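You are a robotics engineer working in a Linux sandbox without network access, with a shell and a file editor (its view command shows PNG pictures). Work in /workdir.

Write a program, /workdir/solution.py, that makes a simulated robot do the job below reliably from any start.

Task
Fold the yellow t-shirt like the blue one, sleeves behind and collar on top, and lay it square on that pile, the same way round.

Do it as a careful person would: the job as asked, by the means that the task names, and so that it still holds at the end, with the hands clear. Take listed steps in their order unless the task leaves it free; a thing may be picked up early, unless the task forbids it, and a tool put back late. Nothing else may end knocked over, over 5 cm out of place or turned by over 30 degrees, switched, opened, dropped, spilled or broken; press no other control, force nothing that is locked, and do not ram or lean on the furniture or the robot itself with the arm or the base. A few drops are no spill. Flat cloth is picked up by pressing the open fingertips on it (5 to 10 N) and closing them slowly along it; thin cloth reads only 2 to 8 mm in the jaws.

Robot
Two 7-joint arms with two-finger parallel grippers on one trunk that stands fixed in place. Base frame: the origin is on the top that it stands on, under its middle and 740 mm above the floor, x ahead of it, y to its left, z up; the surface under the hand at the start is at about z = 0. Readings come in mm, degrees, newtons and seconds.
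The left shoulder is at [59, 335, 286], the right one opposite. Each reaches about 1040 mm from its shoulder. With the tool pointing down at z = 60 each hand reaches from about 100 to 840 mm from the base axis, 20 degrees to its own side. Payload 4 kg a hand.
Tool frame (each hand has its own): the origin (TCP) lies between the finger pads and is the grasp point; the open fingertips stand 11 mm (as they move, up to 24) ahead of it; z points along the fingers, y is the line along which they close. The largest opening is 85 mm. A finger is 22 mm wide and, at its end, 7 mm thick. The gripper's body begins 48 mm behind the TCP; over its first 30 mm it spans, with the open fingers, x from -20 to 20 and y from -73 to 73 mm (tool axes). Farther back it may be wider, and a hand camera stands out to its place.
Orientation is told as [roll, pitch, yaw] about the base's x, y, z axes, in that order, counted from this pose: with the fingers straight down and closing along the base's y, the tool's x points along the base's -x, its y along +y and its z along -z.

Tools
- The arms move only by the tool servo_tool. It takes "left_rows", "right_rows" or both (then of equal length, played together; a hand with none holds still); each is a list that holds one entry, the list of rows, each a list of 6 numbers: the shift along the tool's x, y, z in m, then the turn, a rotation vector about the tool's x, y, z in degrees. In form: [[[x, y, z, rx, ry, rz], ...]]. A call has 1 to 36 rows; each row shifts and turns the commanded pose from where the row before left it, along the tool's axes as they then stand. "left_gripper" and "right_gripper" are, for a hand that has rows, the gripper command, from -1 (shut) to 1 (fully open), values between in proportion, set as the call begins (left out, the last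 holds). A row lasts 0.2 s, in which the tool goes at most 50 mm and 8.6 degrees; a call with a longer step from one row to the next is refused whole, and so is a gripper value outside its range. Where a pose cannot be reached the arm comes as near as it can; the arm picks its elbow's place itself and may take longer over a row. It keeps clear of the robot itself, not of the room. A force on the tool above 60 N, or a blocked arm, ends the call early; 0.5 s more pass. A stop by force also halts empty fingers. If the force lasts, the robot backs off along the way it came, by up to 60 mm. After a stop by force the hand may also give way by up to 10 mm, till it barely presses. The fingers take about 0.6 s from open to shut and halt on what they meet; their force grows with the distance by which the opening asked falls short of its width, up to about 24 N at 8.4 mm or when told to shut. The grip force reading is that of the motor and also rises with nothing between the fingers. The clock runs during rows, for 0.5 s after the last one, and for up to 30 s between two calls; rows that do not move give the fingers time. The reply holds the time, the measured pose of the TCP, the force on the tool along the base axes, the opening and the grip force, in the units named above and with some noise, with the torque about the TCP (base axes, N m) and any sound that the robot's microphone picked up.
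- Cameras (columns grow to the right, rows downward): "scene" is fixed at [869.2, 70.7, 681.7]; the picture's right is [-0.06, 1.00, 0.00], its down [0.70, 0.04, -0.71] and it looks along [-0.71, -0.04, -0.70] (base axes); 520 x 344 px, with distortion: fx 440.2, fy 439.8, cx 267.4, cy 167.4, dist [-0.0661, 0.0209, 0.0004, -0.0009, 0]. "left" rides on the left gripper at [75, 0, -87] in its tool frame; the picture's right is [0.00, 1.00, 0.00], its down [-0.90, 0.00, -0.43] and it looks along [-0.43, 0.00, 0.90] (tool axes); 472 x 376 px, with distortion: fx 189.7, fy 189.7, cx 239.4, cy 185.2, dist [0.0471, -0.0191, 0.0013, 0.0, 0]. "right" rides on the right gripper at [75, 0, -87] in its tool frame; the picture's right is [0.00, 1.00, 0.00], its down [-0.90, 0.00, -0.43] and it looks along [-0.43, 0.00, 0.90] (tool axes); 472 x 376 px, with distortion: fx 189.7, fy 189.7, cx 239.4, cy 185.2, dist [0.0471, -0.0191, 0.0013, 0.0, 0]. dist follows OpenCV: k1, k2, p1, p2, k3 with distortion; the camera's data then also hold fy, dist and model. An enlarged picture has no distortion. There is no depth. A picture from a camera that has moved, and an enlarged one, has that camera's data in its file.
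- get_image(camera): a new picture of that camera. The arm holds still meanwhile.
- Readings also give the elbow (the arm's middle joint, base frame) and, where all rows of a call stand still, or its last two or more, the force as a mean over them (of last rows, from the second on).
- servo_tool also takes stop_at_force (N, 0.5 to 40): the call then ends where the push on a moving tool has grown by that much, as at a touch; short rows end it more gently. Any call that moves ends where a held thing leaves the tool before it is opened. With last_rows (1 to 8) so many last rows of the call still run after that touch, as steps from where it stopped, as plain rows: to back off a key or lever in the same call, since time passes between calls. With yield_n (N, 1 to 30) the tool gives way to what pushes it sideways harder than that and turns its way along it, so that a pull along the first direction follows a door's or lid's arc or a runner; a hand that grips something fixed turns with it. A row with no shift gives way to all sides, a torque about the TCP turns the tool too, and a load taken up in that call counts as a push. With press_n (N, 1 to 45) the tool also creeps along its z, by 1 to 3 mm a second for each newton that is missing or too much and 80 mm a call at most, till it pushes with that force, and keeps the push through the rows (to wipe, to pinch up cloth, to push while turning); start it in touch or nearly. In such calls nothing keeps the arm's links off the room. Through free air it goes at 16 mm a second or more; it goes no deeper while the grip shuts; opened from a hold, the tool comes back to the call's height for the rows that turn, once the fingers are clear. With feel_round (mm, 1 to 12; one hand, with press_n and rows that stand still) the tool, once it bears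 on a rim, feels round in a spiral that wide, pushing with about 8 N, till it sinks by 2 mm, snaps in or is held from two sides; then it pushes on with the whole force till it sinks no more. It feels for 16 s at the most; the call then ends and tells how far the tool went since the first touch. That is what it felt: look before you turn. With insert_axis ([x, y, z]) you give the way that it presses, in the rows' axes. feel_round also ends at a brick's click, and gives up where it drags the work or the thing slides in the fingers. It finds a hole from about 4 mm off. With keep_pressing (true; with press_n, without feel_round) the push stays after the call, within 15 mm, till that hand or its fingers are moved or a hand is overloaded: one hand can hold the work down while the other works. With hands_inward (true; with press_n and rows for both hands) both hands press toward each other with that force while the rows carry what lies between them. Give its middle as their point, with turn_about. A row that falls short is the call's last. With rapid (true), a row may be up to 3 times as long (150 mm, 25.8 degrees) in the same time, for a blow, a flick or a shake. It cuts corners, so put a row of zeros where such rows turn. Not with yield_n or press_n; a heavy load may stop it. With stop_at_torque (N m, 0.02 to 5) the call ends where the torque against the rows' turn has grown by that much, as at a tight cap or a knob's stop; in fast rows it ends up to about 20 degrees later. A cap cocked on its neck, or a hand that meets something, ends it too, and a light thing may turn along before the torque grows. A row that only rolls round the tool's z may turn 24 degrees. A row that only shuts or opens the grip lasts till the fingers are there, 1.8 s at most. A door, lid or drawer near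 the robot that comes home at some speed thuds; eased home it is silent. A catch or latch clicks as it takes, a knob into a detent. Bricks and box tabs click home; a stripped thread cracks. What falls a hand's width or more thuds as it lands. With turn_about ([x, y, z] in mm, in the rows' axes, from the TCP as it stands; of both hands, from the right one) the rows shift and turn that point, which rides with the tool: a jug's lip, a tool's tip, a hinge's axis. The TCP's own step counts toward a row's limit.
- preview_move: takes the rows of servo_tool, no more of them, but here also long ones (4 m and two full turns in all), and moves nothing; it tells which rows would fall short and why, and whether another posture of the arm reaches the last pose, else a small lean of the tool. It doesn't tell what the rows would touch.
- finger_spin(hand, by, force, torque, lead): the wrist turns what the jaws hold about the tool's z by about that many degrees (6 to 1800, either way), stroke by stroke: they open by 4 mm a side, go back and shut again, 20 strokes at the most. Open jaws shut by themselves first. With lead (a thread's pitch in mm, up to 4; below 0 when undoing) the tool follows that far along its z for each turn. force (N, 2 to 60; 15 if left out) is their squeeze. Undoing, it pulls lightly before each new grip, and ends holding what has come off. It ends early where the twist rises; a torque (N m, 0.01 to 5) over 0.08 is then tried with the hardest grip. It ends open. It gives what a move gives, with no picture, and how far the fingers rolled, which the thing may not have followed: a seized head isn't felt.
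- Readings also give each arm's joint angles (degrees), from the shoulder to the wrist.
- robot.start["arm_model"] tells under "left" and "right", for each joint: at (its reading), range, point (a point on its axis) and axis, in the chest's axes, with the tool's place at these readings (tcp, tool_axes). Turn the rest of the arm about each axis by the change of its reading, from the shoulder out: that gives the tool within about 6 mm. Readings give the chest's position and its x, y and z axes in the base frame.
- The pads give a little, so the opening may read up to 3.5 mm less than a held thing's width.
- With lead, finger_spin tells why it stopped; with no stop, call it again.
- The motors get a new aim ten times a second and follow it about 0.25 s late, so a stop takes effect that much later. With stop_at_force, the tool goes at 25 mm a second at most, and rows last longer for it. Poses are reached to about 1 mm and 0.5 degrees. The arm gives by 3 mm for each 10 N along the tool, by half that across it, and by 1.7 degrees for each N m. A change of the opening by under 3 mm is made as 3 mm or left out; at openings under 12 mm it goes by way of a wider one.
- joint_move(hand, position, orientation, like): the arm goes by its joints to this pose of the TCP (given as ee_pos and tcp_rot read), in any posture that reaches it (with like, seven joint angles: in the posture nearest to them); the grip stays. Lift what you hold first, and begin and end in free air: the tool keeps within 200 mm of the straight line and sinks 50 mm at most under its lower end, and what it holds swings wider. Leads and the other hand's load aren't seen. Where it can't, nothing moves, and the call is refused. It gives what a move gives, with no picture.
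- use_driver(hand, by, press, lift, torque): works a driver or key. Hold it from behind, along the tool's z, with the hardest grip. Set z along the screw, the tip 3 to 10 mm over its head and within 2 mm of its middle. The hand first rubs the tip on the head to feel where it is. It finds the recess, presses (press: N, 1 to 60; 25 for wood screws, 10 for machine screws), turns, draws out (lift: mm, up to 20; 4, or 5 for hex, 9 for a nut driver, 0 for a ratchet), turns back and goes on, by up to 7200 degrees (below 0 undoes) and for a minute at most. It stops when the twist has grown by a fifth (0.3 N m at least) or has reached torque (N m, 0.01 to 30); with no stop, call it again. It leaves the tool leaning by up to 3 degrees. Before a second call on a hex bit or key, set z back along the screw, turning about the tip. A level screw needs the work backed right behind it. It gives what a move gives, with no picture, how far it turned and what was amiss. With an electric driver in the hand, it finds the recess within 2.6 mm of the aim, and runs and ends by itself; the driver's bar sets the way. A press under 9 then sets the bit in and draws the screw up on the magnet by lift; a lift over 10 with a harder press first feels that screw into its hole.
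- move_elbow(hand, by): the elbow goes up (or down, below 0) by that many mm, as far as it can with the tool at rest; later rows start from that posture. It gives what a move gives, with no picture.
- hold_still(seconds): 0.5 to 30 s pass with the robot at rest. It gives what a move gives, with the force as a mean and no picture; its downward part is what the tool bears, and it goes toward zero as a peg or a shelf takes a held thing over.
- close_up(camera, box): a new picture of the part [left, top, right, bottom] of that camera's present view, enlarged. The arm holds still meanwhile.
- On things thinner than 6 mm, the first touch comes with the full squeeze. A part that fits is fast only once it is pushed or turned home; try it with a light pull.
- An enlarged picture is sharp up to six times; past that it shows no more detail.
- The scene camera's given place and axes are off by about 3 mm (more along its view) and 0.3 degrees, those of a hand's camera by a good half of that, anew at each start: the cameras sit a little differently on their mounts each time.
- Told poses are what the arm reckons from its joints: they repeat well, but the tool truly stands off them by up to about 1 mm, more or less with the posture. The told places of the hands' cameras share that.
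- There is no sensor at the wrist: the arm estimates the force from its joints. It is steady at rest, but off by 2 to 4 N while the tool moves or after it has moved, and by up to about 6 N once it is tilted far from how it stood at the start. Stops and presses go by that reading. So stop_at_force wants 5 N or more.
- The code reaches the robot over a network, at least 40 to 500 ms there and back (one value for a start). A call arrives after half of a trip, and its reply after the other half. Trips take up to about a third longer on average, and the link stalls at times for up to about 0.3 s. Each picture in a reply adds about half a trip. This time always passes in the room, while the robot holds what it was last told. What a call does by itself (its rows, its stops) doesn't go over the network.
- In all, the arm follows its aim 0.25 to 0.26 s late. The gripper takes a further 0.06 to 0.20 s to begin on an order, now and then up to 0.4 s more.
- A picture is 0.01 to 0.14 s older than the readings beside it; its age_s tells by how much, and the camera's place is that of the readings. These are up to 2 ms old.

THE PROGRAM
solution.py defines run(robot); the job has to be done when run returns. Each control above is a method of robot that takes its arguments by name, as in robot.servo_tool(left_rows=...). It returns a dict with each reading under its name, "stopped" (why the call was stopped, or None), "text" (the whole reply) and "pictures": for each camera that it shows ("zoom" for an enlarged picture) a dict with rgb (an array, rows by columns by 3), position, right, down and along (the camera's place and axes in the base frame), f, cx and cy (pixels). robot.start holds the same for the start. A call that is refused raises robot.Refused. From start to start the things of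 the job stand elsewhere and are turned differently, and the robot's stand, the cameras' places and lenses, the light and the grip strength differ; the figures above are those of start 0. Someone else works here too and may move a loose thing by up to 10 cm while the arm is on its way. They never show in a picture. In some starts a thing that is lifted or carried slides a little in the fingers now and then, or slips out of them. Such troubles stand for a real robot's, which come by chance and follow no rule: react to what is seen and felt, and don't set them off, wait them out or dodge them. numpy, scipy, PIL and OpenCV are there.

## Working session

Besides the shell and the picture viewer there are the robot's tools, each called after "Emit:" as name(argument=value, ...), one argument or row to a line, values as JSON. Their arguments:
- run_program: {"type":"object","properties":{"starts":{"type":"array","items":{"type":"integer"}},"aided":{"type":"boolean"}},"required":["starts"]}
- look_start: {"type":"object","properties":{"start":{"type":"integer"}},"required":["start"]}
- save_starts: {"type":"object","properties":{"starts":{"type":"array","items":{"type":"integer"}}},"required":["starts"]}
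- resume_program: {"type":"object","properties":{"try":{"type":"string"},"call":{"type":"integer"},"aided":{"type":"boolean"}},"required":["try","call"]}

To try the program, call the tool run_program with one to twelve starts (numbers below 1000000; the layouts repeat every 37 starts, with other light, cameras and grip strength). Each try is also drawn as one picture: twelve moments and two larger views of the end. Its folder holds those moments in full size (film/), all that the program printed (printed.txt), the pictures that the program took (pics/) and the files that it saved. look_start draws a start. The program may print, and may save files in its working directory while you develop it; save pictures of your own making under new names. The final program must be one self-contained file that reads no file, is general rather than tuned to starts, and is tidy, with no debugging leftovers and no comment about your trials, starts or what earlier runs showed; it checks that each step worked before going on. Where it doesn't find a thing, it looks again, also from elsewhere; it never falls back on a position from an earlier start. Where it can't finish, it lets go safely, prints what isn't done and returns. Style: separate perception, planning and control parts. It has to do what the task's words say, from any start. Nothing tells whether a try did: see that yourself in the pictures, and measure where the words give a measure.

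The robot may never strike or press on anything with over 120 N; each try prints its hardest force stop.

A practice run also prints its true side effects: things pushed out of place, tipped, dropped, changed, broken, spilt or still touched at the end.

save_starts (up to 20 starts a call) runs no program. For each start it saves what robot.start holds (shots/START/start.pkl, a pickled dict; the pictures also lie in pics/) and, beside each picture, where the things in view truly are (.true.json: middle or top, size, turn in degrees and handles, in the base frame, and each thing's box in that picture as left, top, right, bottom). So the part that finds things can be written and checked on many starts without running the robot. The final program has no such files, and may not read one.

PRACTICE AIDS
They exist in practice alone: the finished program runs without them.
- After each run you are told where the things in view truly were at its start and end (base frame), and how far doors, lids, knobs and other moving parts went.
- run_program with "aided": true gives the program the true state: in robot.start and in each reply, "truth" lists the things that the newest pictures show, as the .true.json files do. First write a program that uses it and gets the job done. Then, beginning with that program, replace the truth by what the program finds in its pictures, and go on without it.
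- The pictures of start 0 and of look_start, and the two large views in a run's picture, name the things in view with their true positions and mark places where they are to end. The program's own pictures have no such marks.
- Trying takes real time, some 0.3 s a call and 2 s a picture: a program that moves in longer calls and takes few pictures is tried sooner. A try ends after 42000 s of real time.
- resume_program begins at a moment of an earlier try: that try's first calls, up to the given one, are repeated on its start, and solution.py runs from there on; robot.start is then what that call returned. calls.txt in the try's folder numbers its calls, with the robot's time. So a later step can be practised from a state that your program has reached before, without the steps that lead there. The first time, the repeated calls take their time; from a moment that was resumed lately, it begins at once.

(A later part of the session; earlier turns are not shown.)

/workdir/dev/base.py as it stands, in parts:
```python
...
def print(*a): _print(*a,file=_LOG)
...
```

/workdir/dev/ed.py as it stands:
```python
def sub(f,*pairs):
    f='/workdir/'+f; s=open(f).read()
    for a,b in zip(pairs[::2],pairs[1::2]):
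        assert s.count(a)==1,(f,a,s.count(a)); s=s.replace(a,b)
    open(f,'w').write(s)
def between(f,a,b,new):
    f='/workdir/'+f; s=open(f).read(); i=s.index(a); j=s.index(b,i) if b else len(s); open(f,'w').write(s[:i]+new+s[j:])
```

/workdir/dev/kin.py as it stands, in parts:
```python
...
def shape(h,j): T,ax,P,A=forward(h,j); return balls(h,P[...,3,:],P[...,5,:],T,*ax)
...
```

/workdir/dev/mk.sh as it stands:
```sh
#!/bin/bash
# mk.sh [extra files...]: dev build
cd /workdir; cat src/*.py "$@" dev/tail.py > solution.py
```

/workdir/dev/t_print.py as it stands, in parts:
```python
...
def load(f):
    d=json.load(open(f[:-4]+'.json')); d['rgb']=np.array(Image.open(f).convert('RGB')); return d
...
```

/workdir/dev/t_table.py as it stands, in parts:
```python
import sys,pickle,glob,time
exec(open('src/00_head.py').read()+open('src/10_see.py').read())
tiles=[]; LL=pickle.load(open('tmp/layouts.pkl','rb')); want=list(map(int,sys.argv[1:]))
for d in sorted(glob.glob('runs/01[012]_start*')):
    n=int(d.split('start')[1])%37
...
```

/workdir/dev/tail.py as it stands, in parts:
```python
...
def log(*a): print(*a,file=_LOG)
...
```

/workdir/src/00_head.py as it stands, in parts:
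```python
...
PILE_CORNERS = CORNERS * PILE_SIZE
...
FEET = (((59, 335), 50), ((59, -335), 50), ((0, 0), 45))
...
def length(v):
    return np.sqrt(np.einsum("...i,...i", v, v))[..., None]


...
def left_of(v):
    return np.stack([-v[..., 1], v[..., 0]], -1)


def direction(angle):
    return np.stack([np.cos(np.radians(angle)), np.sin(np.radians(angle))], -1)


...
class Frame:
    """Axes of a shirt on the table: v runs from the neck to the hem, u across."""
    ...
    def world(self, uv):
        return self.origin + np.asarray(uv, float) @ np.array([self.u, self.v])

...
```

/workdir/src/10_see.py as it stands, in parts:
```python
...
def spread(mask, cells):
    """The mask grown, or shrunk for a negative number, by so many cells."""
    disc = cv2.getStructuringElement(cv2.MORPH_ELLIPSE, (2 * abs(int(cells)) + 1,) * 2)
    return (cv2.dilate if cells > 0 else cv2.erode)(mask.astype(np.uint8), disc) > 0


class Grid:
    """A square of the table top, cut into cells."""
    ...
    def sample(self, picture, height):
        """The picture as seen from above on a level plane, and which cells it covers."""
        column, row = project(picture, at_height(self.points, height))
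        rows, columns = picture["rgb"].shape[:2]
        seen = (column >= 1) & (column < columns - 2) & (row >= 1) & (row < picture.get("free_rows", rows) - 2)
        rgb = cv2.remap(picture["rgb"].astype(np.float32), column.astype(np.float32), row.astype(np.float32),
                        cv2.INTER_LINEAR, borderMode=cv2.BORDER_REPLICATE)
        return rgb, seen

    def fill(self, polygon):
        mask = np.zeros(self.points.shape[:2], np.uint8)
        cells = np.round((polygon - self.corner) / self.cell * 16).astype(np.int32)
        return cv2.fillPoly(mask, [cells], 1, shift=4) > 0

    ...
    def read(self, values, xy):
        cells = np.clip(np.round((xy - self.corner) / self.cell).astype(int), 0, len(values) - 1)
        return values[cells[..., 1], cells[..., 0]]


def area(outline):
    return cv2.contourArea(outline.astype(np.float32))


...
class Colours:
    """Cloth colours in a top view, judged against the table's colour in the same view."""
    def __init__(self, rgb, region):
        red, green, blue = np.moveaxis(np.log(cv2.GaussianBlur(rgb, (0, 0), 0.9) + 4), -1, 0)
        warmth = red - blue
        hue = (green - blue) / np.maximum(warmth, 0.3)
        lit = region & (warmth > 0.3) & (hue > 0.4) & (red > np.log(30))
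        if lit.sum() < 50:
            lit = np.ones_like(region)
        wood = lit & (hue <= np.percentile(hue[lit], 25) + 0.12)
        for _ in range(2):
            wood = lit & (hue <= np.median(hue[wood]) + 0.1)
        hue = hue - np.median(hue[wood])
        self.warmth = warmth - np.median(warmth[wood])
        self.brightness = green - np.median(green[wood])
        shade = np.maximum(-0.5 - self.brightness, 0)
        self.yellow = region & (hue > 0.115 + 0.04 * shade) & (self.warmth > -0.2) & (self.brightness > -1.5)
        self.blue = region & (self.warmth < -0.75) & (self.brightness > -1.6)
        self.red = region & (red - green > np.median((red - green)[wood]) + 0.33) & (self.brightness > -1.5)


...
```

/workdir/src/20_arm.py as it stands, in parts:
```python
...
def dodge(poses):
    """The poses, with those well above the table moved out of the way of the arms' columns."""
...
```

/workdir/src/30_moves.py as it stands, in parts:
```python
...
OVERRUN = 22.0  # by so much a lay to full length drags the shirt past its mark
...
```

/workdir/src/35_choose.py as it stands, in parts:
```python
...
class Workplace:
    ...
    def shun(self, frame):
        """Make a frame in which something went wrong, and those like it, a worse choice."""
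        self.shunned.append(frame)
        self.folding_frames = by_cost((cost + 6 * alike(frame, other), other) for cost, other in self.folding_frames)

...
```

View /workdir/tmp/m.jpg

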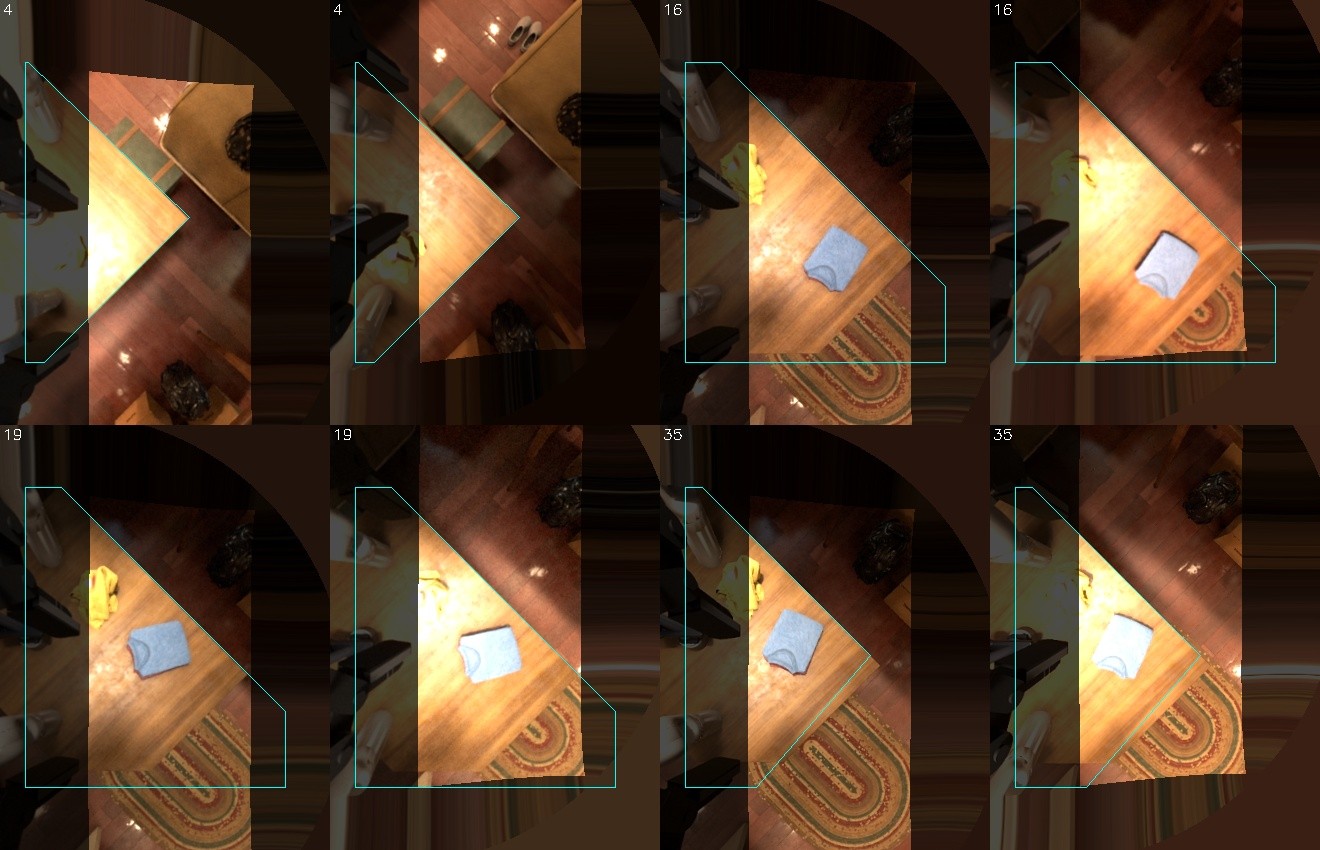

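```bash
cd /workdir && cp src/10_see.py tmp/10_old.py && cat > tmp/e.py <<'E'
exec(open('/workdir/dev/ed.py').read())
between('src/10_see.py','def find_table','def find_patches','''def sharp_edges(grid, details, usable, floor, standing):
    """Some (point, outward normal) of lines along which both pictures get darker toward the floor."""
    slopes = [-np.stack(np.gradient(detail)[::-1], -1)[usable] for detail in details]
    points, lines = grid.points[usable], []
    for normal in direction(np.arange(-150, 151, 1.0)):
        steps = np.minimum(*(slope @ normal - abs(slope @ left_of(normal)) for slope in slopes))
        on_edge = steps > 0.008
        for beyond in (28, 48):
            on_edge[on_edge] = grid.read(floor, points[on_edge] + normal * beyond) | (steps[on_edge] > 0.024)
        edge = np.zeros_like(usable)
        edge[usable] = on_edge
        votes = np.histogram(points[on_edge] @ normal, 250, (0, 1000), weights=steps[on_edge])[0]
        votes = np.convolve(votes, (1, 2, 1), "same")
        for peak in np.flatnonzero((votes > 1.2) & (votes >= np.roll(votes, 1)) & (votes > np.roll(votes, -1))):
            centre = normal * (peak * 4 + 2)
            if ((standing - centre) @ normal).max() < 10:
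                along = centre + left_of(normal) * np.arange(-1000, 1000, 8.0)[:, None]
                along = along[grid.read(usable, along)]
                lines.append((votes[peak], centre, normal, along, grid.read(edge, along)))
    edges = []
    for share in (0.6, 0.5, 0.4, 0.3):
        for _, centre, normal, along, on_edge in sorted(lines, key=lambda line: -line[0]):
            inside = within(edges, along, 16)
            if (on_edge & inside).sum() >= 7 / share and on_edge[inside].mean() > share:
                edges.append((centre, normal))
    return edges


def faint_edge(points, floor, standing):
    """A (point, outward normal) of the line that cuts off the most floor and the least table, if that is much."""
    best, edge = 250, None
    for normal in direction(np.arange(-150, 151, 2.0)):
        gains = np.histogram(points @ normal, 250, (0, 1000), weights=np.where(floor, 1.0, -0.6))[0]
        gains = np.cumsum(gains[::-1])[::-1] * (np.arange(250) * 4 > (standing @ normal).max())
        if gains.max() > best:
            best, edge = gains.max(), (normal * gains.argmax() * 4, normal)
    return edge


def within(edges, points, margin=0):
    inside = np.ones(points.shape[:-1], bool)
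    for centre, normal in edges:
        inside &= (points - centre) @ normal < -margin
    return inside


def find_table(pictures, pile_corners):
    """The convex outline of the table ahead of the robot, or None.

    Seen from above on the table's plane, two pictures from different places
    agree on the table and on its edges, but not on the floor beyond them.
    """
    grid = Grid((350, 0), 850, 4.0)
    details, darks = [], []
    usable = grid.points[..., 0] > 40
    for picture in pictures:
        rgb, seen = grid.sample(picture, 0)
        level = np.log(rgb[..., 0] + rgb[..., 1] + 16)
        details.append(cv2.GaussianBlur(level, (0, 0), 1.2) - cv2.GaussianBlur(level, (0, 0), 5))
        colours = Colours(rgb, seen & (length(grid.points - (300, 0))[..., 0] < 300))
        cloth = colours.yellow | spread(grid.fill(pile_corners), 3)
        darks.append(colours.brightness < -1)
        usable &= spread(seen, -3) & ~spread(spread(cloth, -8), 12)
    floor = (cv2.GaussianBlur(abs(details[0] - details[1]), (0, 0), 2) > 0.035) | darks[0] & darks[1]
    standing = np.vstack([pile_corners, [foot for foot, _ in FEET]])
    edges = sharp_edges(grid, details, usable, floor, standing)
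    for _ in range(3):
        inside = usable & within(edges, grid.points, 16)
        edges += filter(None, [faint_edge(grid.points[inside], floor[inside], standing)])
    polygon = np.array([(-40, -600), (1000, -600), (1000, 600), (-40, 600)], np.float32)
    for centre, normal in edges:
        sheet = centre + np.array([(0, -3000), (0, 3000), (-3000, 3000), (-3000, -3000)]) @ [normal, left_of(normal)]
        polygon = cv2.intersectConvexConvex(polygon, sheet.astype(np.float32))[1][:, 0]
    return polygon.astype(float) if edges else None


''')
E
python3 tmp/e.py && cat > dev/t_table2.py <<'E'
import sys,pickle,glob,time
exec(open('src/00_head.py').read()+open('src/10_see.py').read())
tiles=[]; LL=pickle.load(open('tmp/layouts.pkl','rb'))
for d in sorted(glob.glob('runs/01[012]_start*')):
    n=int(d.split('start')[1])%37
    P=pickle.load(open(d+'/P.pkl','rb'))[:2]
    for p in P: p['free_rows']=205
    T=find_table(P,Frame(*LL[n]['pile']).world(PILE_CORNERS))
    if abs(area(T)-area(LL[n]['table']))>1000: print(n,T.round().tolist(),area(T)-area(LL[n]['table']))
    else: continue
    LL[n]['table']=T
    g=Grid((350,0),850,5.); c=lambda q:((q-g.corner)/5).astype(int)
    a=g.sample(P[0],0)[0]; b=g.sample(P[1],0)[0]; im=np.where((g.points[...,1:]>0),a,b).astype('u1').copy()
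    cv2.polylines(im,[c(T)],True,(0,255,255),1)
    im=im[:,70:330].copy(); cv2.putText(im,str(n),(2,14),0,.5,(255,255,255)); tiles.append(im)
pickle.dump(LL,open('tmp/layouts2.pkl','wb'))
while len(tiles)%6: tiles.append(tiles[0]*0)
cv2.imwrite('tmp/m.jpg',np.vstack([np.hstack(tiles[i:i+6]) for i in range(0,len(tiles),6)])[...,::-1])
E
python3 dev/t_table2.py
```

```text
0 [[-14.0, -422.0], [750.0, -369.0], [750.0, 600.0], [-40.0, 600.0], [-40.0, -422.0]] -20404.498293453828
1 [[833.0, 108.0], [458.0, 497.0], [-40.0, 427.0], [-40.0, -600.0], [149.0, -600.0]] -88110.67567076988
2 [[498.0, 336.0], [214.0, 474.0], [-40.0, 474.0], [-40.0, -335.0], [498.0, -354.0]] -157238.2031071242
3 [[550.0, 354.0], [550.0, 542.0], [-40.0, 521.0], [-40.0, -409.0], [496.0, -419.0]] -20875.98095979914
4 [[587.0, 49.0], [36.0, 600.0], [-40.0, 600.0], [-40.0, -600.0]] -23376.88345449255
5 [[784.0, 57.0], [114.0, 600.0], [-40.0, 600.0], [-40.0, -600.0], [149.0, -600.0]] -25750.68261281459
6 [[512.0, -466.0], [549.0, 600.0], [-40.0, 600.0], [-40.0, -466.0]] -20614.809509277344
7 [[501.0, 492.0], [-40.0, 454.0], [-40.0, -600.0], [98.0, -600.0], [859.0, 134.0]] -106689.54291233188
8 [[544.0, 443.0], [-40.0, 412.0], [-40.0, -509.0], [510.0, -519.0]] -22145.56574966712
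10 [[885.0, 243.0], [529.0, 600.0], [-40.0, 600.0], [-40.0, -600.0], [71.0, -600.0]] -39137.86222731881
11 [[444.0, -422.0], [502.0, 413.0], [502.0, 600.0], [-40.0, 600.0], [-40.0, -413.0]] -24368.811451343354
12 [[104.0, -600.0], [841.0, 111.0], [473.0, 492.0], [-40.0, 492.0], [-40.0, -600.0]] -88641.25008351915
14 [[741.0, -65.0], [52.0, 600.0], [-40.0, 600.0], [-40.0, -600.0], [467.0, -600.0], [736.0, -375.0]] -61610.48027217039
15 [[520.0, -205.0], [827.0, 114.0], [466.0, 488.0], [-40.0, 488.0], [-40.0, -365.0]] -179888.95293915446
16 [[461.0, 552.0], [-40.0, 535.0], [-40.0, -600.0], [104.0, -600.0], [118.0, -586.0], [741.0, 105.0]] -237911.53538252006
17 [[634.0, 495.0], [-40.0, 436.0], [-40.0, -466.0], [600.0, -466.0]] -36027.928609540686
18 [[580.0, 443.0], [-40.0, 421.0], [-40.0, -514.0], [546.0, -514.0]] -33392.123242385685
19 [[828.0, 184.0], [212.0, 600.0], [-40.0, 600.0], [-40.0, -600.0], [71.0, -600.0]] -229754.17173643108
20 [[628.0, 457.0], [-40.0, 410.0], [-40.0, -600.0], [591.0, -600.0]] -151935.7548895497
21 [[583.0, 537.0], [-40.0, 428.0], [-40.0, -600.0], [543.0, -600.0]] -118590.6406070739
22 [[452.0, -466.0], [489.0, 600.0], [-40.0, 600.0], [-40.0, -466.0]] -29181.798797607422
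23 [[646.0, -422.0], [646.0, 563.0], [-40.0, 467.0], [-40.0, -446.0]] -80349.21545410156
24 [[508.0, -462.0], [545.0, 600.0], [-40.0, 600.0], [-40.0, -462.0]] -24713.878875732422
25 [[588.0, 568.0], [-40.0, 579.0], [-40.0, -414.0], [554.0, -414.0]] -26476.900669332594
26 [[502.0, -522.0], [540.0, 568.0], [540.0, 600.0], [-40.0, 600.0], [-40.0, -522.0]] -31132.751475911587
27 [[556.0, -476.0], [590.0, 491.0], [588.0, 600.0], [-40.0, 600.0], [-40.0, -465.0]] -24523.87444753293
28 [[491.0, 546.0], [-40.0, 508.0], [-40.0, -413.0], [458.0, -422.0]] -22808.904211262707
29 [[616.0, 591.0], [-40.0, 378.0], [-40.0, -518.0], [616.0, -518.0]] -113635.16870117188
30 [[587.0, 415.0], [585.0, 495.0], [-40.0, 440.0], [-40.0, -466.0], [556.0, -466.0]] -20331.159063721076
31 [[509.0, 530.0], [-40.0, 511.0], [-40.0, -600.0], [104.0, -600.0], [872.0, 141.0]] -81542.55568515311
34 [[462.0, -422.0], [497.0, 600.0], [-40.0, 600.0], [-40.0, -413.0]] -19027.113030941226
35 [[330.0, 501.0], [-40.0, 436.0], [-40.0, -600.0], [31.0, -600.0], [703.0, 72.0]] -44505.639745473745
36 [[504.0, -466.0], [541.0, 600.0], [-40.0, 600.0], [-40.0, -466.0]] -29148.014587402344
```

View /workdir/tmp/m.jpg

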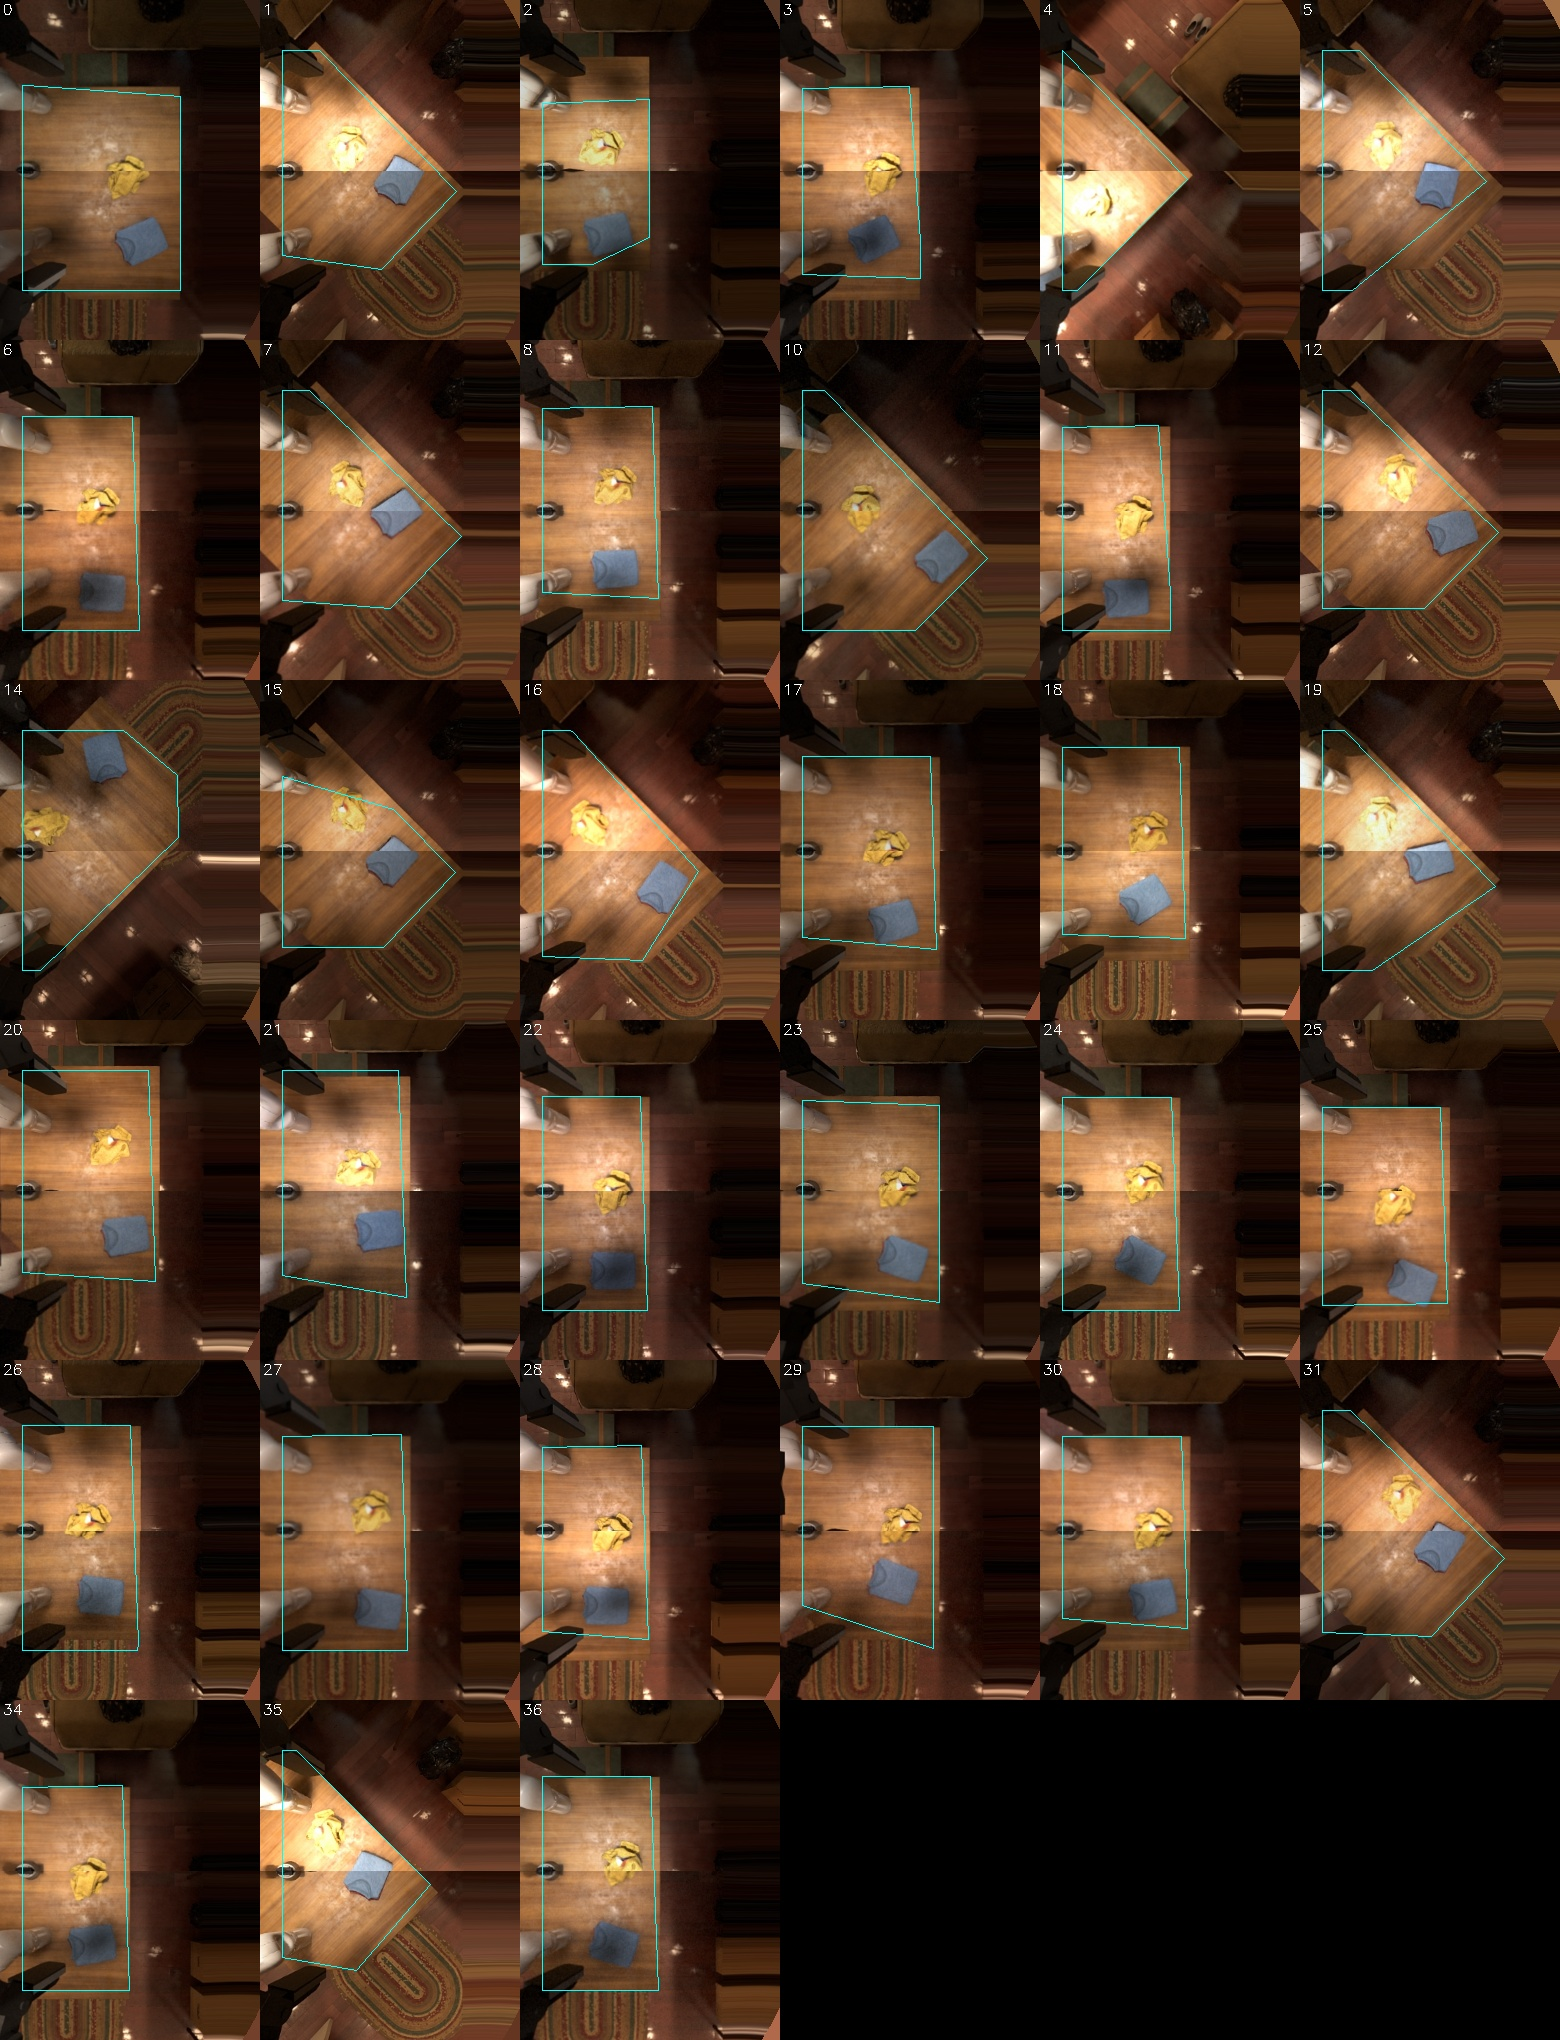

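```bash
cd /workdir && cat > tmp/e.py <<'E'
exec(open('/workdir/dev/ed.py').read())
sub('src/10_see.py','best, edge = 250, None','best, edge = 1200, None','np.where(floor, 1.0, -0.6)','np.where(floor, 1.0, -1.0)',
'(normal * gains.argmax() * 4, normal)','(normal * (gains.argmax() * 4 + 10), normal)',
'''    for _ in range(3):
        inside = usable & within(edges, grid.points, 16)''','''    for _ in range(2):
        inside = usable & within(edges, grid.points, 45) & (abs(grid.points[..., 1]) < 600) & (grid.points[..., 0] > 250)''')
E
python3 tmp/e.py && python3 dev/t_table2.py
```

```text
16 [[842.0, 138.0], [396.0, 600.0], [-40.0, 600.0], [-40.0, -600.0], [104.0, -600.0]] -163327.21348575735
17 [[650.0, 497.0], [-40.0, 436.0], [-40.0, -466.0], [650.0, -466.0]] -4187.8839111328125
19 [[859.0, 155.0], [365.0, 600.0], [-40.0, 600.0], [-40.0, -600.0], [104.0, -600.0]] -162788.7186743319
20 [[646.0, 514.0], [-40.0, 393.0], [-40.0, -600.0], [646.0, -600.0]] -100495.47244262695
```

View /workdir/tmp/m.jpg

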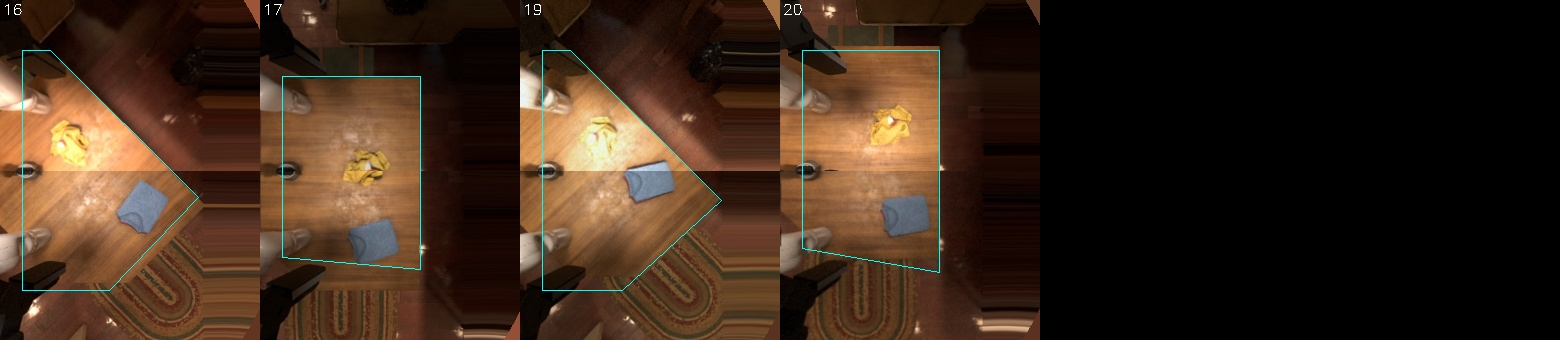

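```bash
cd /workdir && cp tmp/layouts2.pkl tmp/layouts.pkl && OMP_NUM_THREADS=1 python3 dev/t_plan.py 16 19 20 35 && dev/mk.sh && python3 -c "import ast;ast.parse(open('solution.py').read())" && cat dev/fake.py | head -40
```

```text
16 F 3.4 [ 333. -181.] 110 | tips 0.0 S 1.6/2.2 115 | up D 0.7/1.7 | dn D 0.9/1.3 [5 2 0 0]
19 F 16.4 [422. 443.] 230 | tips 0.0 S 4.6/3.1 210 | up D 6.2/5.0 | dn D 13.1/6.1 G 7.4/1.8 40 [3 1 0 1]
20 F 1.5 [463.  81.] 240 | tips 0.0 S 0.2/0.9 90 | up D 0.8/1.3 | dn D 0.6/1.0 [7 1 0 0]
35 F 57.3 [31. 64.] 40 | tips 0.0 S 28.5/6.8 315 | up D 78.4/10.3 G 24.8/2.2 305 | dn D 19.7/8.9 [6 1 7 4]
"""dry run: a robot that only tracks poses and replays pictures"""
import sys,pickle,numpy as np
from scipy.spatial.transform import Rotation as Rot
class Fake:
    class Refused(Exception): pass
    def __init__(s,start):
        s.start=start; R0=np.diag([-1.,1,-1]); s.R0=R0; s.t=0
        s.p={h:np.array(start[h+'_ee_pos'],float) for h in('left','right')}; s.R={h:Rot.from_euler('xyz',start[h+'_tcp_rot'],degrees=True).as_matrix()@R0 for h in s.p}
    def out(s):
        o=dict(s.start); o['text']=''; o['clock']=round(s.t,1)
        for h in s.p: o[h+'_ee_pos']=s.p[h].round(1).tolist(); o[h+'_tcp_rot']=Rot.from_matrix(s.R[h]@s.R0).as_euler('xyz',degrees=True).tolist()
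        return o
    def servo_tool(s,**k):
        m=3 if k.get('rapid') else 1
        for h in s.p:
            for r in k.get(h+'_rows',[[]])[0]:
                assert np.linalg.norm(r[:3])<=.05*m and np.linalg.norm(r[3:])<=8.6*m,r
                s.p[h]=s.p[h]+s.R[h]@r[:3]*1000; s.R[h]=s.R[h]@Rot.from_rotvec(r[3:],degrees=True).as_matrix()
        s.t+=.8+.2*len(k.get('left_rows',k.get('right_rows'))[0])
        return s.out()
    def hold_still(s,seconds): return s.out()
    def joint_move(s,hand,position,orientation,like):
        s.p[hand]=np.array(position); s.R[hand]=Rot.from_euler('xyz',orientation,degrees=True).as_matrix()@s.R0; s.start[hand+'_joint angles']=like; s.t+=3; return s.out()
```

Emit:
run_program(
  starts=[2112,2115,2119,2121,2122,2124,2125,2128,2130,2132,2142,2143],
  aided=true,
)

```text
start 2112: the program ran to its end; ended at 277 s after 99 calls; force stops 0; side effects: none; picture: runs/026_start2112/film.png
truly, at the start (base frame, mm): yellow t-shirt middle [360.0, 15.0, 31.0], its own corners (two of the hem, then the upper outer ends) [[392.0, 18.0, 2.0], [366.0, 32.0, 1.0], [312.0, 110.0, 1.0], [357.0, -89.0, 2.0]], the middle of its top edge [313.0, -7.0, 2.0], 21% lying open; folded blue t-shirt middle [313.0, 337.0, 31.0], turned 64.0 degrees; folded red t-shirt middle [308.0, 344.0, 10.0], turned 61.0 degrees
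truly, at the end (base frame, mm): yellow t-shirt middle [317.0, 327.0, 56.0], its own corners (two of the hem, then the upper outer ends) [[241.0, 334.0, 55.0], [265.0, 397.0, 48.0], [300.0, 337.0, 55.0], [241.0, 281.0, 62.0]], the middle of its top edge [202.0, 369.0, 41.0], 29% lying open
The yellow shirt lies folded on the pile.

start 2115: the program ran to its end; ended at 273 s after 97 calls; force stops 0; side effects: none; picture: runs/026_start2115/film.png
truly, at the start (base frame, mm): yellow t-shirt middle [334.0, -18.0, 31.0], its own corners (two of the hem, then the upper outer ends) [[362.0, -2.0, 2.0], [332.0, -1.0, 1.0], [250.0, 47.0, 1.0], [376.0, -114.0, 2.0]], the middle of its top edge [301.0, -59.0, 2.0], 21% lying open
truly, at the end (base frame, mm): yellow t-shirt middle [355.0, 404.0, 56.0], its own corners (two of the hem, then the upper outer ends) [[306.0, 293.0, 17.0], [280.0, 426.0, 48.0], [337.0, 454.0, 51.0], [315.0, 310.0, 54.0]], the middle of its top edge [238.0, 418.0, 39.0], 30% lying open; folded blue t-shirt middle [354.0, 398.0, 31.0], turned 93.0 degrees
The yellow shirt lies folded on the pile.

start 2119: the program ran to its end; ended at 240 s after 98 calls; force stops 0; side effects: none; picture: runs/026_start2119/film.png
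truly, at the start (base frame, mm): yellow t-shirt middle [262.0, -13.0, 31.0], its own corners (two of the hem, then the upper outer ends) [[293.0, -24.0, 2.0], [274.0, 0.0, 1.0], [258.0, 93.0, 1.0], [216.0, -107.0, 2.0]], the middle of its top edge [210.0, -13.0, 2.0], 21% lying open; folded blue t-shirt middle [639.0, 234.0, 31.0], turned 45.0 degrees
truly, at the end (base frame, mm): yellow t-shirt middle [652.0, 229.0, 55.0], its own corners (two of the hem, then the upper outer ends) [[559.0, 252.0, 51.0], [628.0, 315.0, 50.0], [599.0, 240.0, 49.0], [630.0, 283.0, 58.0]], the middle of its top edge [564.0, 317.0, 43.0], 31% lying open
The yellow shirt lies folded on the pile.

start 2121: the program ran to its end; ended at 296 s after 99 calls; force stops 0; side effects: none; picture: runs/026_start2121/film.png
truly, at the start (base frame, mm): yellow t-shirt middle [341.0, -167.0, 31.0], its own corners (two of the hem, then the upper outer ends) [[367.0, -185.0, 2.0], [356.0, -157.0, 1.0], [364.0, -63.0, 1.0], [272.0, -246.0, 2.0]], the middle of its top edge [290.0, -154.0, 2.0], 21% lying open; folded blue t-shirt middle [591.0, 104.0, 31.0], turned 69.0 degrees; folded red t-shirt middle [585.0, 116.0, 10.0], turned 66.0 degrees
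truly, at the end (base frame, mm): yellow t-shirt middle [603.0, 103.0, 56.0], its own corners (two of the hem, then the upper outer ends) [[500.0, 70.0, 43.0], [553.0, 170.0, 51.0], [593.0, 117.0, 57.0], [559.0, 124.0, 65.0]], the middle of its top edge [484.0, 150.0, 44.0], 31% lying open
The yellow shirt lies folded on the pile.

start 2122: the program ran to its end; ended at 271 s after 99 calls; force stops 0; side effects: none; picture: runs/026_start2122/film.png
truly, at the start (base frame, mm): yellow t-shirt middle [227.0, 52.0, 31.0], its own corners (two of the hem, then the upper outer ends) [[257.0, 40.0, 2.0], [239.0, 64.0, 1.0], [227.0, 158.0, 1.0], [177.0, -40.0, 2.0]], the middle of its top edge [175.0, 54.0, 2.0], 21% lying open; folded blue t-shirt middle [591.0, 277.0, 31.0], turned 45.0 degrees; folded red t-shirt middle [590.0, 291.0, 10.0], turned 42.0 degrees
truly, at the end (base frame, mm): yellow t-shirt middle [597.0, 265.0, 55.0], its own corners (two of the hem, then the upper outer ends) [[515.0, 306.0, 49.0], [561.0, 353.0, 49.0], [547.0, 263.0, 58.0], [603.0, 325.0, 61.0]], the middle of its top edge [506.0, 342.0, 43.0], 27% lying open; folded red t-shirt middle [590.0, 291.0, 10.0], turned 42.0 degrees
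The yellow shirt lies folded on the pile.

start 2124: the program ran to its end; ended at 284 s after 104 calls; force stops 0; side effects: none; picture: runs/026_start2124/film.png
truly, at the start (base frame, mm): yellow t-shirt middle [300.0, -208.0, 31.0], its own corners (two of the hem, then the upper outer ends) [[319.0, -233.0, 2.0], [317.0, -203.0, 1.0], [354.0, -116.0, 1.0], [210.0, -262.0, 2.0]], the middle of its top edge [256.0, -180.0, 2.0], 21% lying open; folded blue t-shirt middle [498.0, 50.0, 31.0], turned 42.0 degrees; folded red t-shirt middle [499.0, 65.0, 10.0], turned 40.0 degrees
truly, at the end (base frame, mm): yellow t-shirt middle [516.0, 44.0, 56.0], its own corners (two of the hem, then the upper outer ends) [[441.0, 83.0, 45.0], [489.0, 121.0, 46.0], [451.0, 73.0, 53.0], [449.0, 65.0, 65.0]], the middle of its top edge [437.0, 122.0, 46.0], 28% lying open
The yellow shirt lies folded on the pile.

start 2125: the program ran to its end; ended at 367 s after 139 calls; force stops 0; side effects: none; picture: runs/026_start2125/film.png
truly, at the start (base frame, mm): yellow t-shirt middle [199.0, -140.0, 31.0], its own corners (two of the hem, then the upper outer ends) [[219.0, -166.0, 2.0], [216.0, -136.0, 1.0], [254.0, -49.0, 1.0], [109.0, -193.0, 2.0]], the middle of its top edge [155.0, -112.0, 2.0], 21% lying open; folded blue t-shirt middle [551.0, 191.0, 31.0], turned 33.0 degrees; folded red t-shirt middle [555.0, 206.0, 10.0], turned 30.0 degrees
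truly, at the end (base frame, mm): yellow t-shirt middle [561.0, 180.0, 55.0], its own corners (two of the hem, then the upper outer ends) [[496.0, 238.0, 52.0], [561.0, 275.0, 50.0], [519.0, 199.0, 50.0], [486.0, 181.0, 57.0]], the middle of its top edge [492.0, 278.0, 43.0], 28% lying open
The yellow shirt lies folded on the pile.

start 2128: the program ran to its end; ended at 271 s after 100 calls; force stops 0; side effects: none; picture: runs/026_start2128/film.png
truly, at the start (base frame, mm): yellow t-shirt middle [245.0, -158.0, 31.0], its own corners (two of the hem, then the upper outer ends) [[275.0, -169.0, 2.0], [257.0, -145.0, 1.0], [242.0, -52.0, 1.0], [197.0, -251.0, 2.0]], the middle of its top edge [192.0, -157.0, 2.0], 21% lying open; folded blue t-shirt middle [482.0, 48.0, 31.0], turned 74.0 degrees; folded red t-shirt middle [477.0, 61.0, 10.0], turned 72.0 degrees
truly, at the end (base frame, mm): yellow t-shirt middle [487.0, 45.0, 55.0], its own corners (two of the hem, then the upper outer ends) [[397.0, -5.0, 44.0], [451.0, 145.0, 55.0], [404.0, 76.0, 43.0], [428.0, 72.0, 60.0]], the middle of its top edge [362.0, 68.0, 35.0], 33% lying open
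The yellow shirt lies folded on the pile.

start 2130: the program ran to its end; ended at 273 s after 98 calls; force stops 0; side effects: none; picture: runs/026_start2130/film.png
truly, at the start (base frame, mm): yellow t-shirt middle [335.0, -112.0, 31.0], its own corners (two of the hem, then the upper outer ends) [[361.0, -92.0, 2.0], [331.0, -95.0, 1.0], [243.0, -58.0, 1.0], [390.0, -202.0, 2.0]], the middle of its top edge [308.0, -156.0, 2.0], 21% lying open; folded blue t-shirt middle [439.0, 199.0, 31.0], turned 83.0 degrees; folded red t-shirt middle [430.0, 215.0, 10.0], turned 80.0 degrees
truly, at the end (base frame, mm): yellow t-shirt middle [454.0, 197.0, 55.0], its own corners (two of the hem, then the upper outer ends) [[381.0, 191.0, 57.0], [391.0, 283.0, 47.0], [416.0, 196.0, 50.0], [402.0, 150.0, 61.0]], the middle of its top edge [335.0, 201.0, 43.0], 28% lying open; folded blue t-shirt middle [439.0, 199.0, 31.0], turned 83.0 degrees; folded red t-shirt middle [430.0, 215.0, 10.0], turned 80.0 degrees
The yellow shirt lies folded on the pile.

start 2132: the program ran to its end; ended at 291 s after 97 calls; force stops 0; side effects: none; picture: runs/026_start2132/film.png
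truly, at the start (base frame, mm): yellow t-shirt middle [438.0, -13.0, 31.0], its own corners (two of the hem, then the upper outer ends) [[468.0, -1.0, 2.0], [438.0, 4.0, 1.0], [364.0, 64.0, 1.0], [465.0, -114.0, 2.0]], the middle of its top edge [399.0, -48.0, 2.0], 21% lying open; folded blue t-shirt middle [456.0, 332.0, 31.0], turned 108.0 degrees; folded red t-shirt middle [442.0, 332.0, 10.0], turned 105.0 degrees
truly, at the end (base frame, mm): yellow t-shirt middle [469.0, 341.0, 56.0], its own corners (two of the hem, then the upper outer ends) [[412.0, 285.0, 56.0], [381.0, 343.0, 47.0], [458.0, 340.0, 46.0], [462.0, 306.0, 52.0]], the middle of its top edge [359.0, 301.0, 43.0], 27% lying open
The yellow shirt lies folded on the pile.

start 2142: the program ran to its end; ended at 482 s after 182 calls; force stops 0; side effects: child tee is still touched; picture: runs/026_start2142/film.png
truly, at the start (base frame, mm): yellow t-shirt middle [287.0, 17.0, 31.0], its own corners (two of the hem, then the upper outer ends) [[320.0, 16.0, 2.0], [295.0, 33.0, 1.0], [249.0, 116.0, 1.0], [274.0, -87.0, 2.0]], the middle of its top edge [238.0, -1.0, 2.0], 21% lying open; folded blue t-shirt middle [355.0, 361.0, 31.0], turned 92.0 degrees; folded red t-shirt middle [344.0, 368.0, 10.0], turned 89.0 degrees
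truly, at the end (base frame, mm): yellow t-shirt middle [310.0, -54.0, 6.0], its own corners (two of the hem, then the upper outer ends) [[196.0, 172.0, 8.0], [467.0, 131.0, 21.0], [418.0, -162.0, 1.0], [164.0, -135.0, 1.0]], the middle of its top edge [281.0, -249.0, 2.0], 80% lying open; folded blue t-shirt middle [355.0, 361.0, 31.0], turned 92.0 degrees; folded red t-shirt middle [344.0, 368.0, 10.0], turned 89.0 degrees
Beginning again: the folded shirt is not square
dev limit

start 2143: the program ran to its end; ended at 270 s after 97 calls; force stops 0; side effects: none; picture: runs/026_start2143/film.png
truly, at the start (base frame, mm): yellow t-shirt middle [291.0, 42.0, 31.0], its own corners (two of the hem, then the upper outer ends) [[323.0, 45.0, 2.0], [296.0, 58.0, 1.0], [241.0, 136.0, 1.0], [290.0, -63.0, 2.0]], the middle of its top edge [244.0, 19.0, 2.0], 21% lying open; folded blue t-shirt middle [307.0, 367.0, 31.0], turned 80.0 degrees; folded red t-shirt middle [299.0, 381.0, 10.0], turned 77.0 degrees
truly, at the end (base frame, mm): yellow t-shirt middle [318.0, 370.0, 55.0], its own corners (two of the hem, then the upper outer ends) [[252.0, 371.0, 44.0], [272.0, 430.0, 52.0], [275.0, 344.0, 53.0], [245.0, 399.0, 55.0]], the middle of its top edge [187.0, 387.0, 40.0], 31% lying open; folded blue t-shirt middle [307.0, 367.0, 31.0], turned 80.0 degrees; folded red t-shirt middle [299.0, 381.0, 10.0], turned 77.0 degrees
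The yellow shirt lies folded on the pile.
```

```bash
cd /workdir && python3 dev/sum.py 026 && cp tmp/a.png tmp/b.png && python3 dev/corners.py 026
```

```text
2112 L3 SHsssshFF flaws 0.76 0.47 0.39 | 178x219 f0.47 184x226 f0.39 (-4.8,-2.3) 2.1 ['2474']
2115 L6 SHsssshFF flaws 0.73 0.61 0.77 | 161x220 f1.17 198x228 f0.79 (5.3,-3.7) -3.5 ['2318']
2119 L10 SHsssshFF flaws 0.43 0.40 0.43 | 183x218 f0.46 200x232 f0.45 (6.6,-1.) 0.4 ['2165']
2121 L12 SHsssshFF flaws 0.75 0.76 0.49 | 186x218 f0.46 198x231 f0.52 (4.2,-5.1) 1.2 ['2354']
2122 L13 SHsssshFF flaws 0.28 0.35 0.42 | 176x215 f0.57 181x221 f0.33 (-3.4,-1.1) 1.4 ['2361']
2124 L15 SHmHsssshFF flaws 0.74 0.45 0.44 | 171x220 f0.76 177x228 f0.49 (14.2,7.9) -1.3 ['2540']
2125 L16 SSHsssmssmshmhFmFF flaws 0.37 0.43 0.42 | 177x211 f0.74 186x227 f0.37 (7.6,1.9) -0.4 ['2668']
2128 L19 SHsssshFF flaws 0.52 0.52 0.42 | 181x223 f0.48 206x237 f0.82 (2.,-3.9) 1.5 ['2421']
2130 L21 SHsssshFF flaws 0.63 0.45 0.48 | 170x222 f0.81 180x230 f0.48 (6.1,3.9) -0.5 ['2121']
2132 L23 SHsssshFF flaws 0.67 0.45 0.44 | 171x215 f0.73 177x225 f0.50 (4.8,2.8) -0.4 ['2287']
2142 L33 SHsssshFFPSSHHH flaws 0.57 2.06 1.96 | 174x218 f0.64 231x224 f1.76 (5.1,-5.7) 0.8 ['3133']
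2143 L34 SHsssshFF flaws 0.75 0.55 0.45 | 185x232 f0.39 194x242 f0.55 (4.9,-3.7) 3.1 ['2362']
2112 edges -79 80 | (-12,421,17) (7,427,15) | (-14,-79,5) (7,-78,4) | (-43,-68,48) (24,-66,55) top 77.0
2115 edges -76 78 | (-21,423,21) (5,430,22) | (-63,-56,10) (4,-90,4) | (-18,-71,48) (116,-46,17) top 85.0
2119 edges -83 77 | (-18,421,9) (-6,415,8) | (-21,-87,10) (4,-80,6) | (-46,-67,50) (47,-75,51) top 79.0
2121 edges -76 78 | (-31,418,25) (-1,409,18) | (-11,-73,12) (7,-57,12) | (-44,-53,51) (68,-71,43) top 77.0
2122 edges -79 79 | (-16,423,21) (19,417,22) | (-20,-94,4) (28,-86,3) | (-43,-73,49) (23,-75,49) top 73.0
2124 edges -76 79 | (-13,420,17) (8,435,10) | (-54,-65,9) (-1,-89,13) | (-28,-72,46) (33,-75,45) top 77.0
2125 edges -79 78 | (-3,430,15) (8,428,16) | (-32,-91,6) (-1,-83,5) | (-33,-90,6) (-2,-83,5) | (-45,-70,50) (30,-75,52) top 78.0
2128 edges -76 77 | (-12,425,16) (-4,419,8) | (-25,-76,8) (43,-55,22) | (-87,-52,55) (71,-71,44) top 78.0
2130 edges -79 81 | (-9,421,19) (4,430,14) | (-50,-79,9) (10,-83,4) | (-70,-68,47) (22,-67,57) top 76.0
2132 edges -81 82 | (-11,428,23) (13,434,11) | (-25,-89,5) (18,-98,5) | (-28,-75,47) (37,-64,56) top 79.0
2142 edges -85 84 | (-21,427,19) (10,423,10) | (-12,-96,3) (14,-95,4) | (-108,-52,8) (75,-90,47) top 76.0
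2143 edges -73 73 | (-23,412,22) (4,410,9) | (-60,-49,10) (-5,-62,23) | (-53,-41,52) (7,-56,44) top 74.0
```

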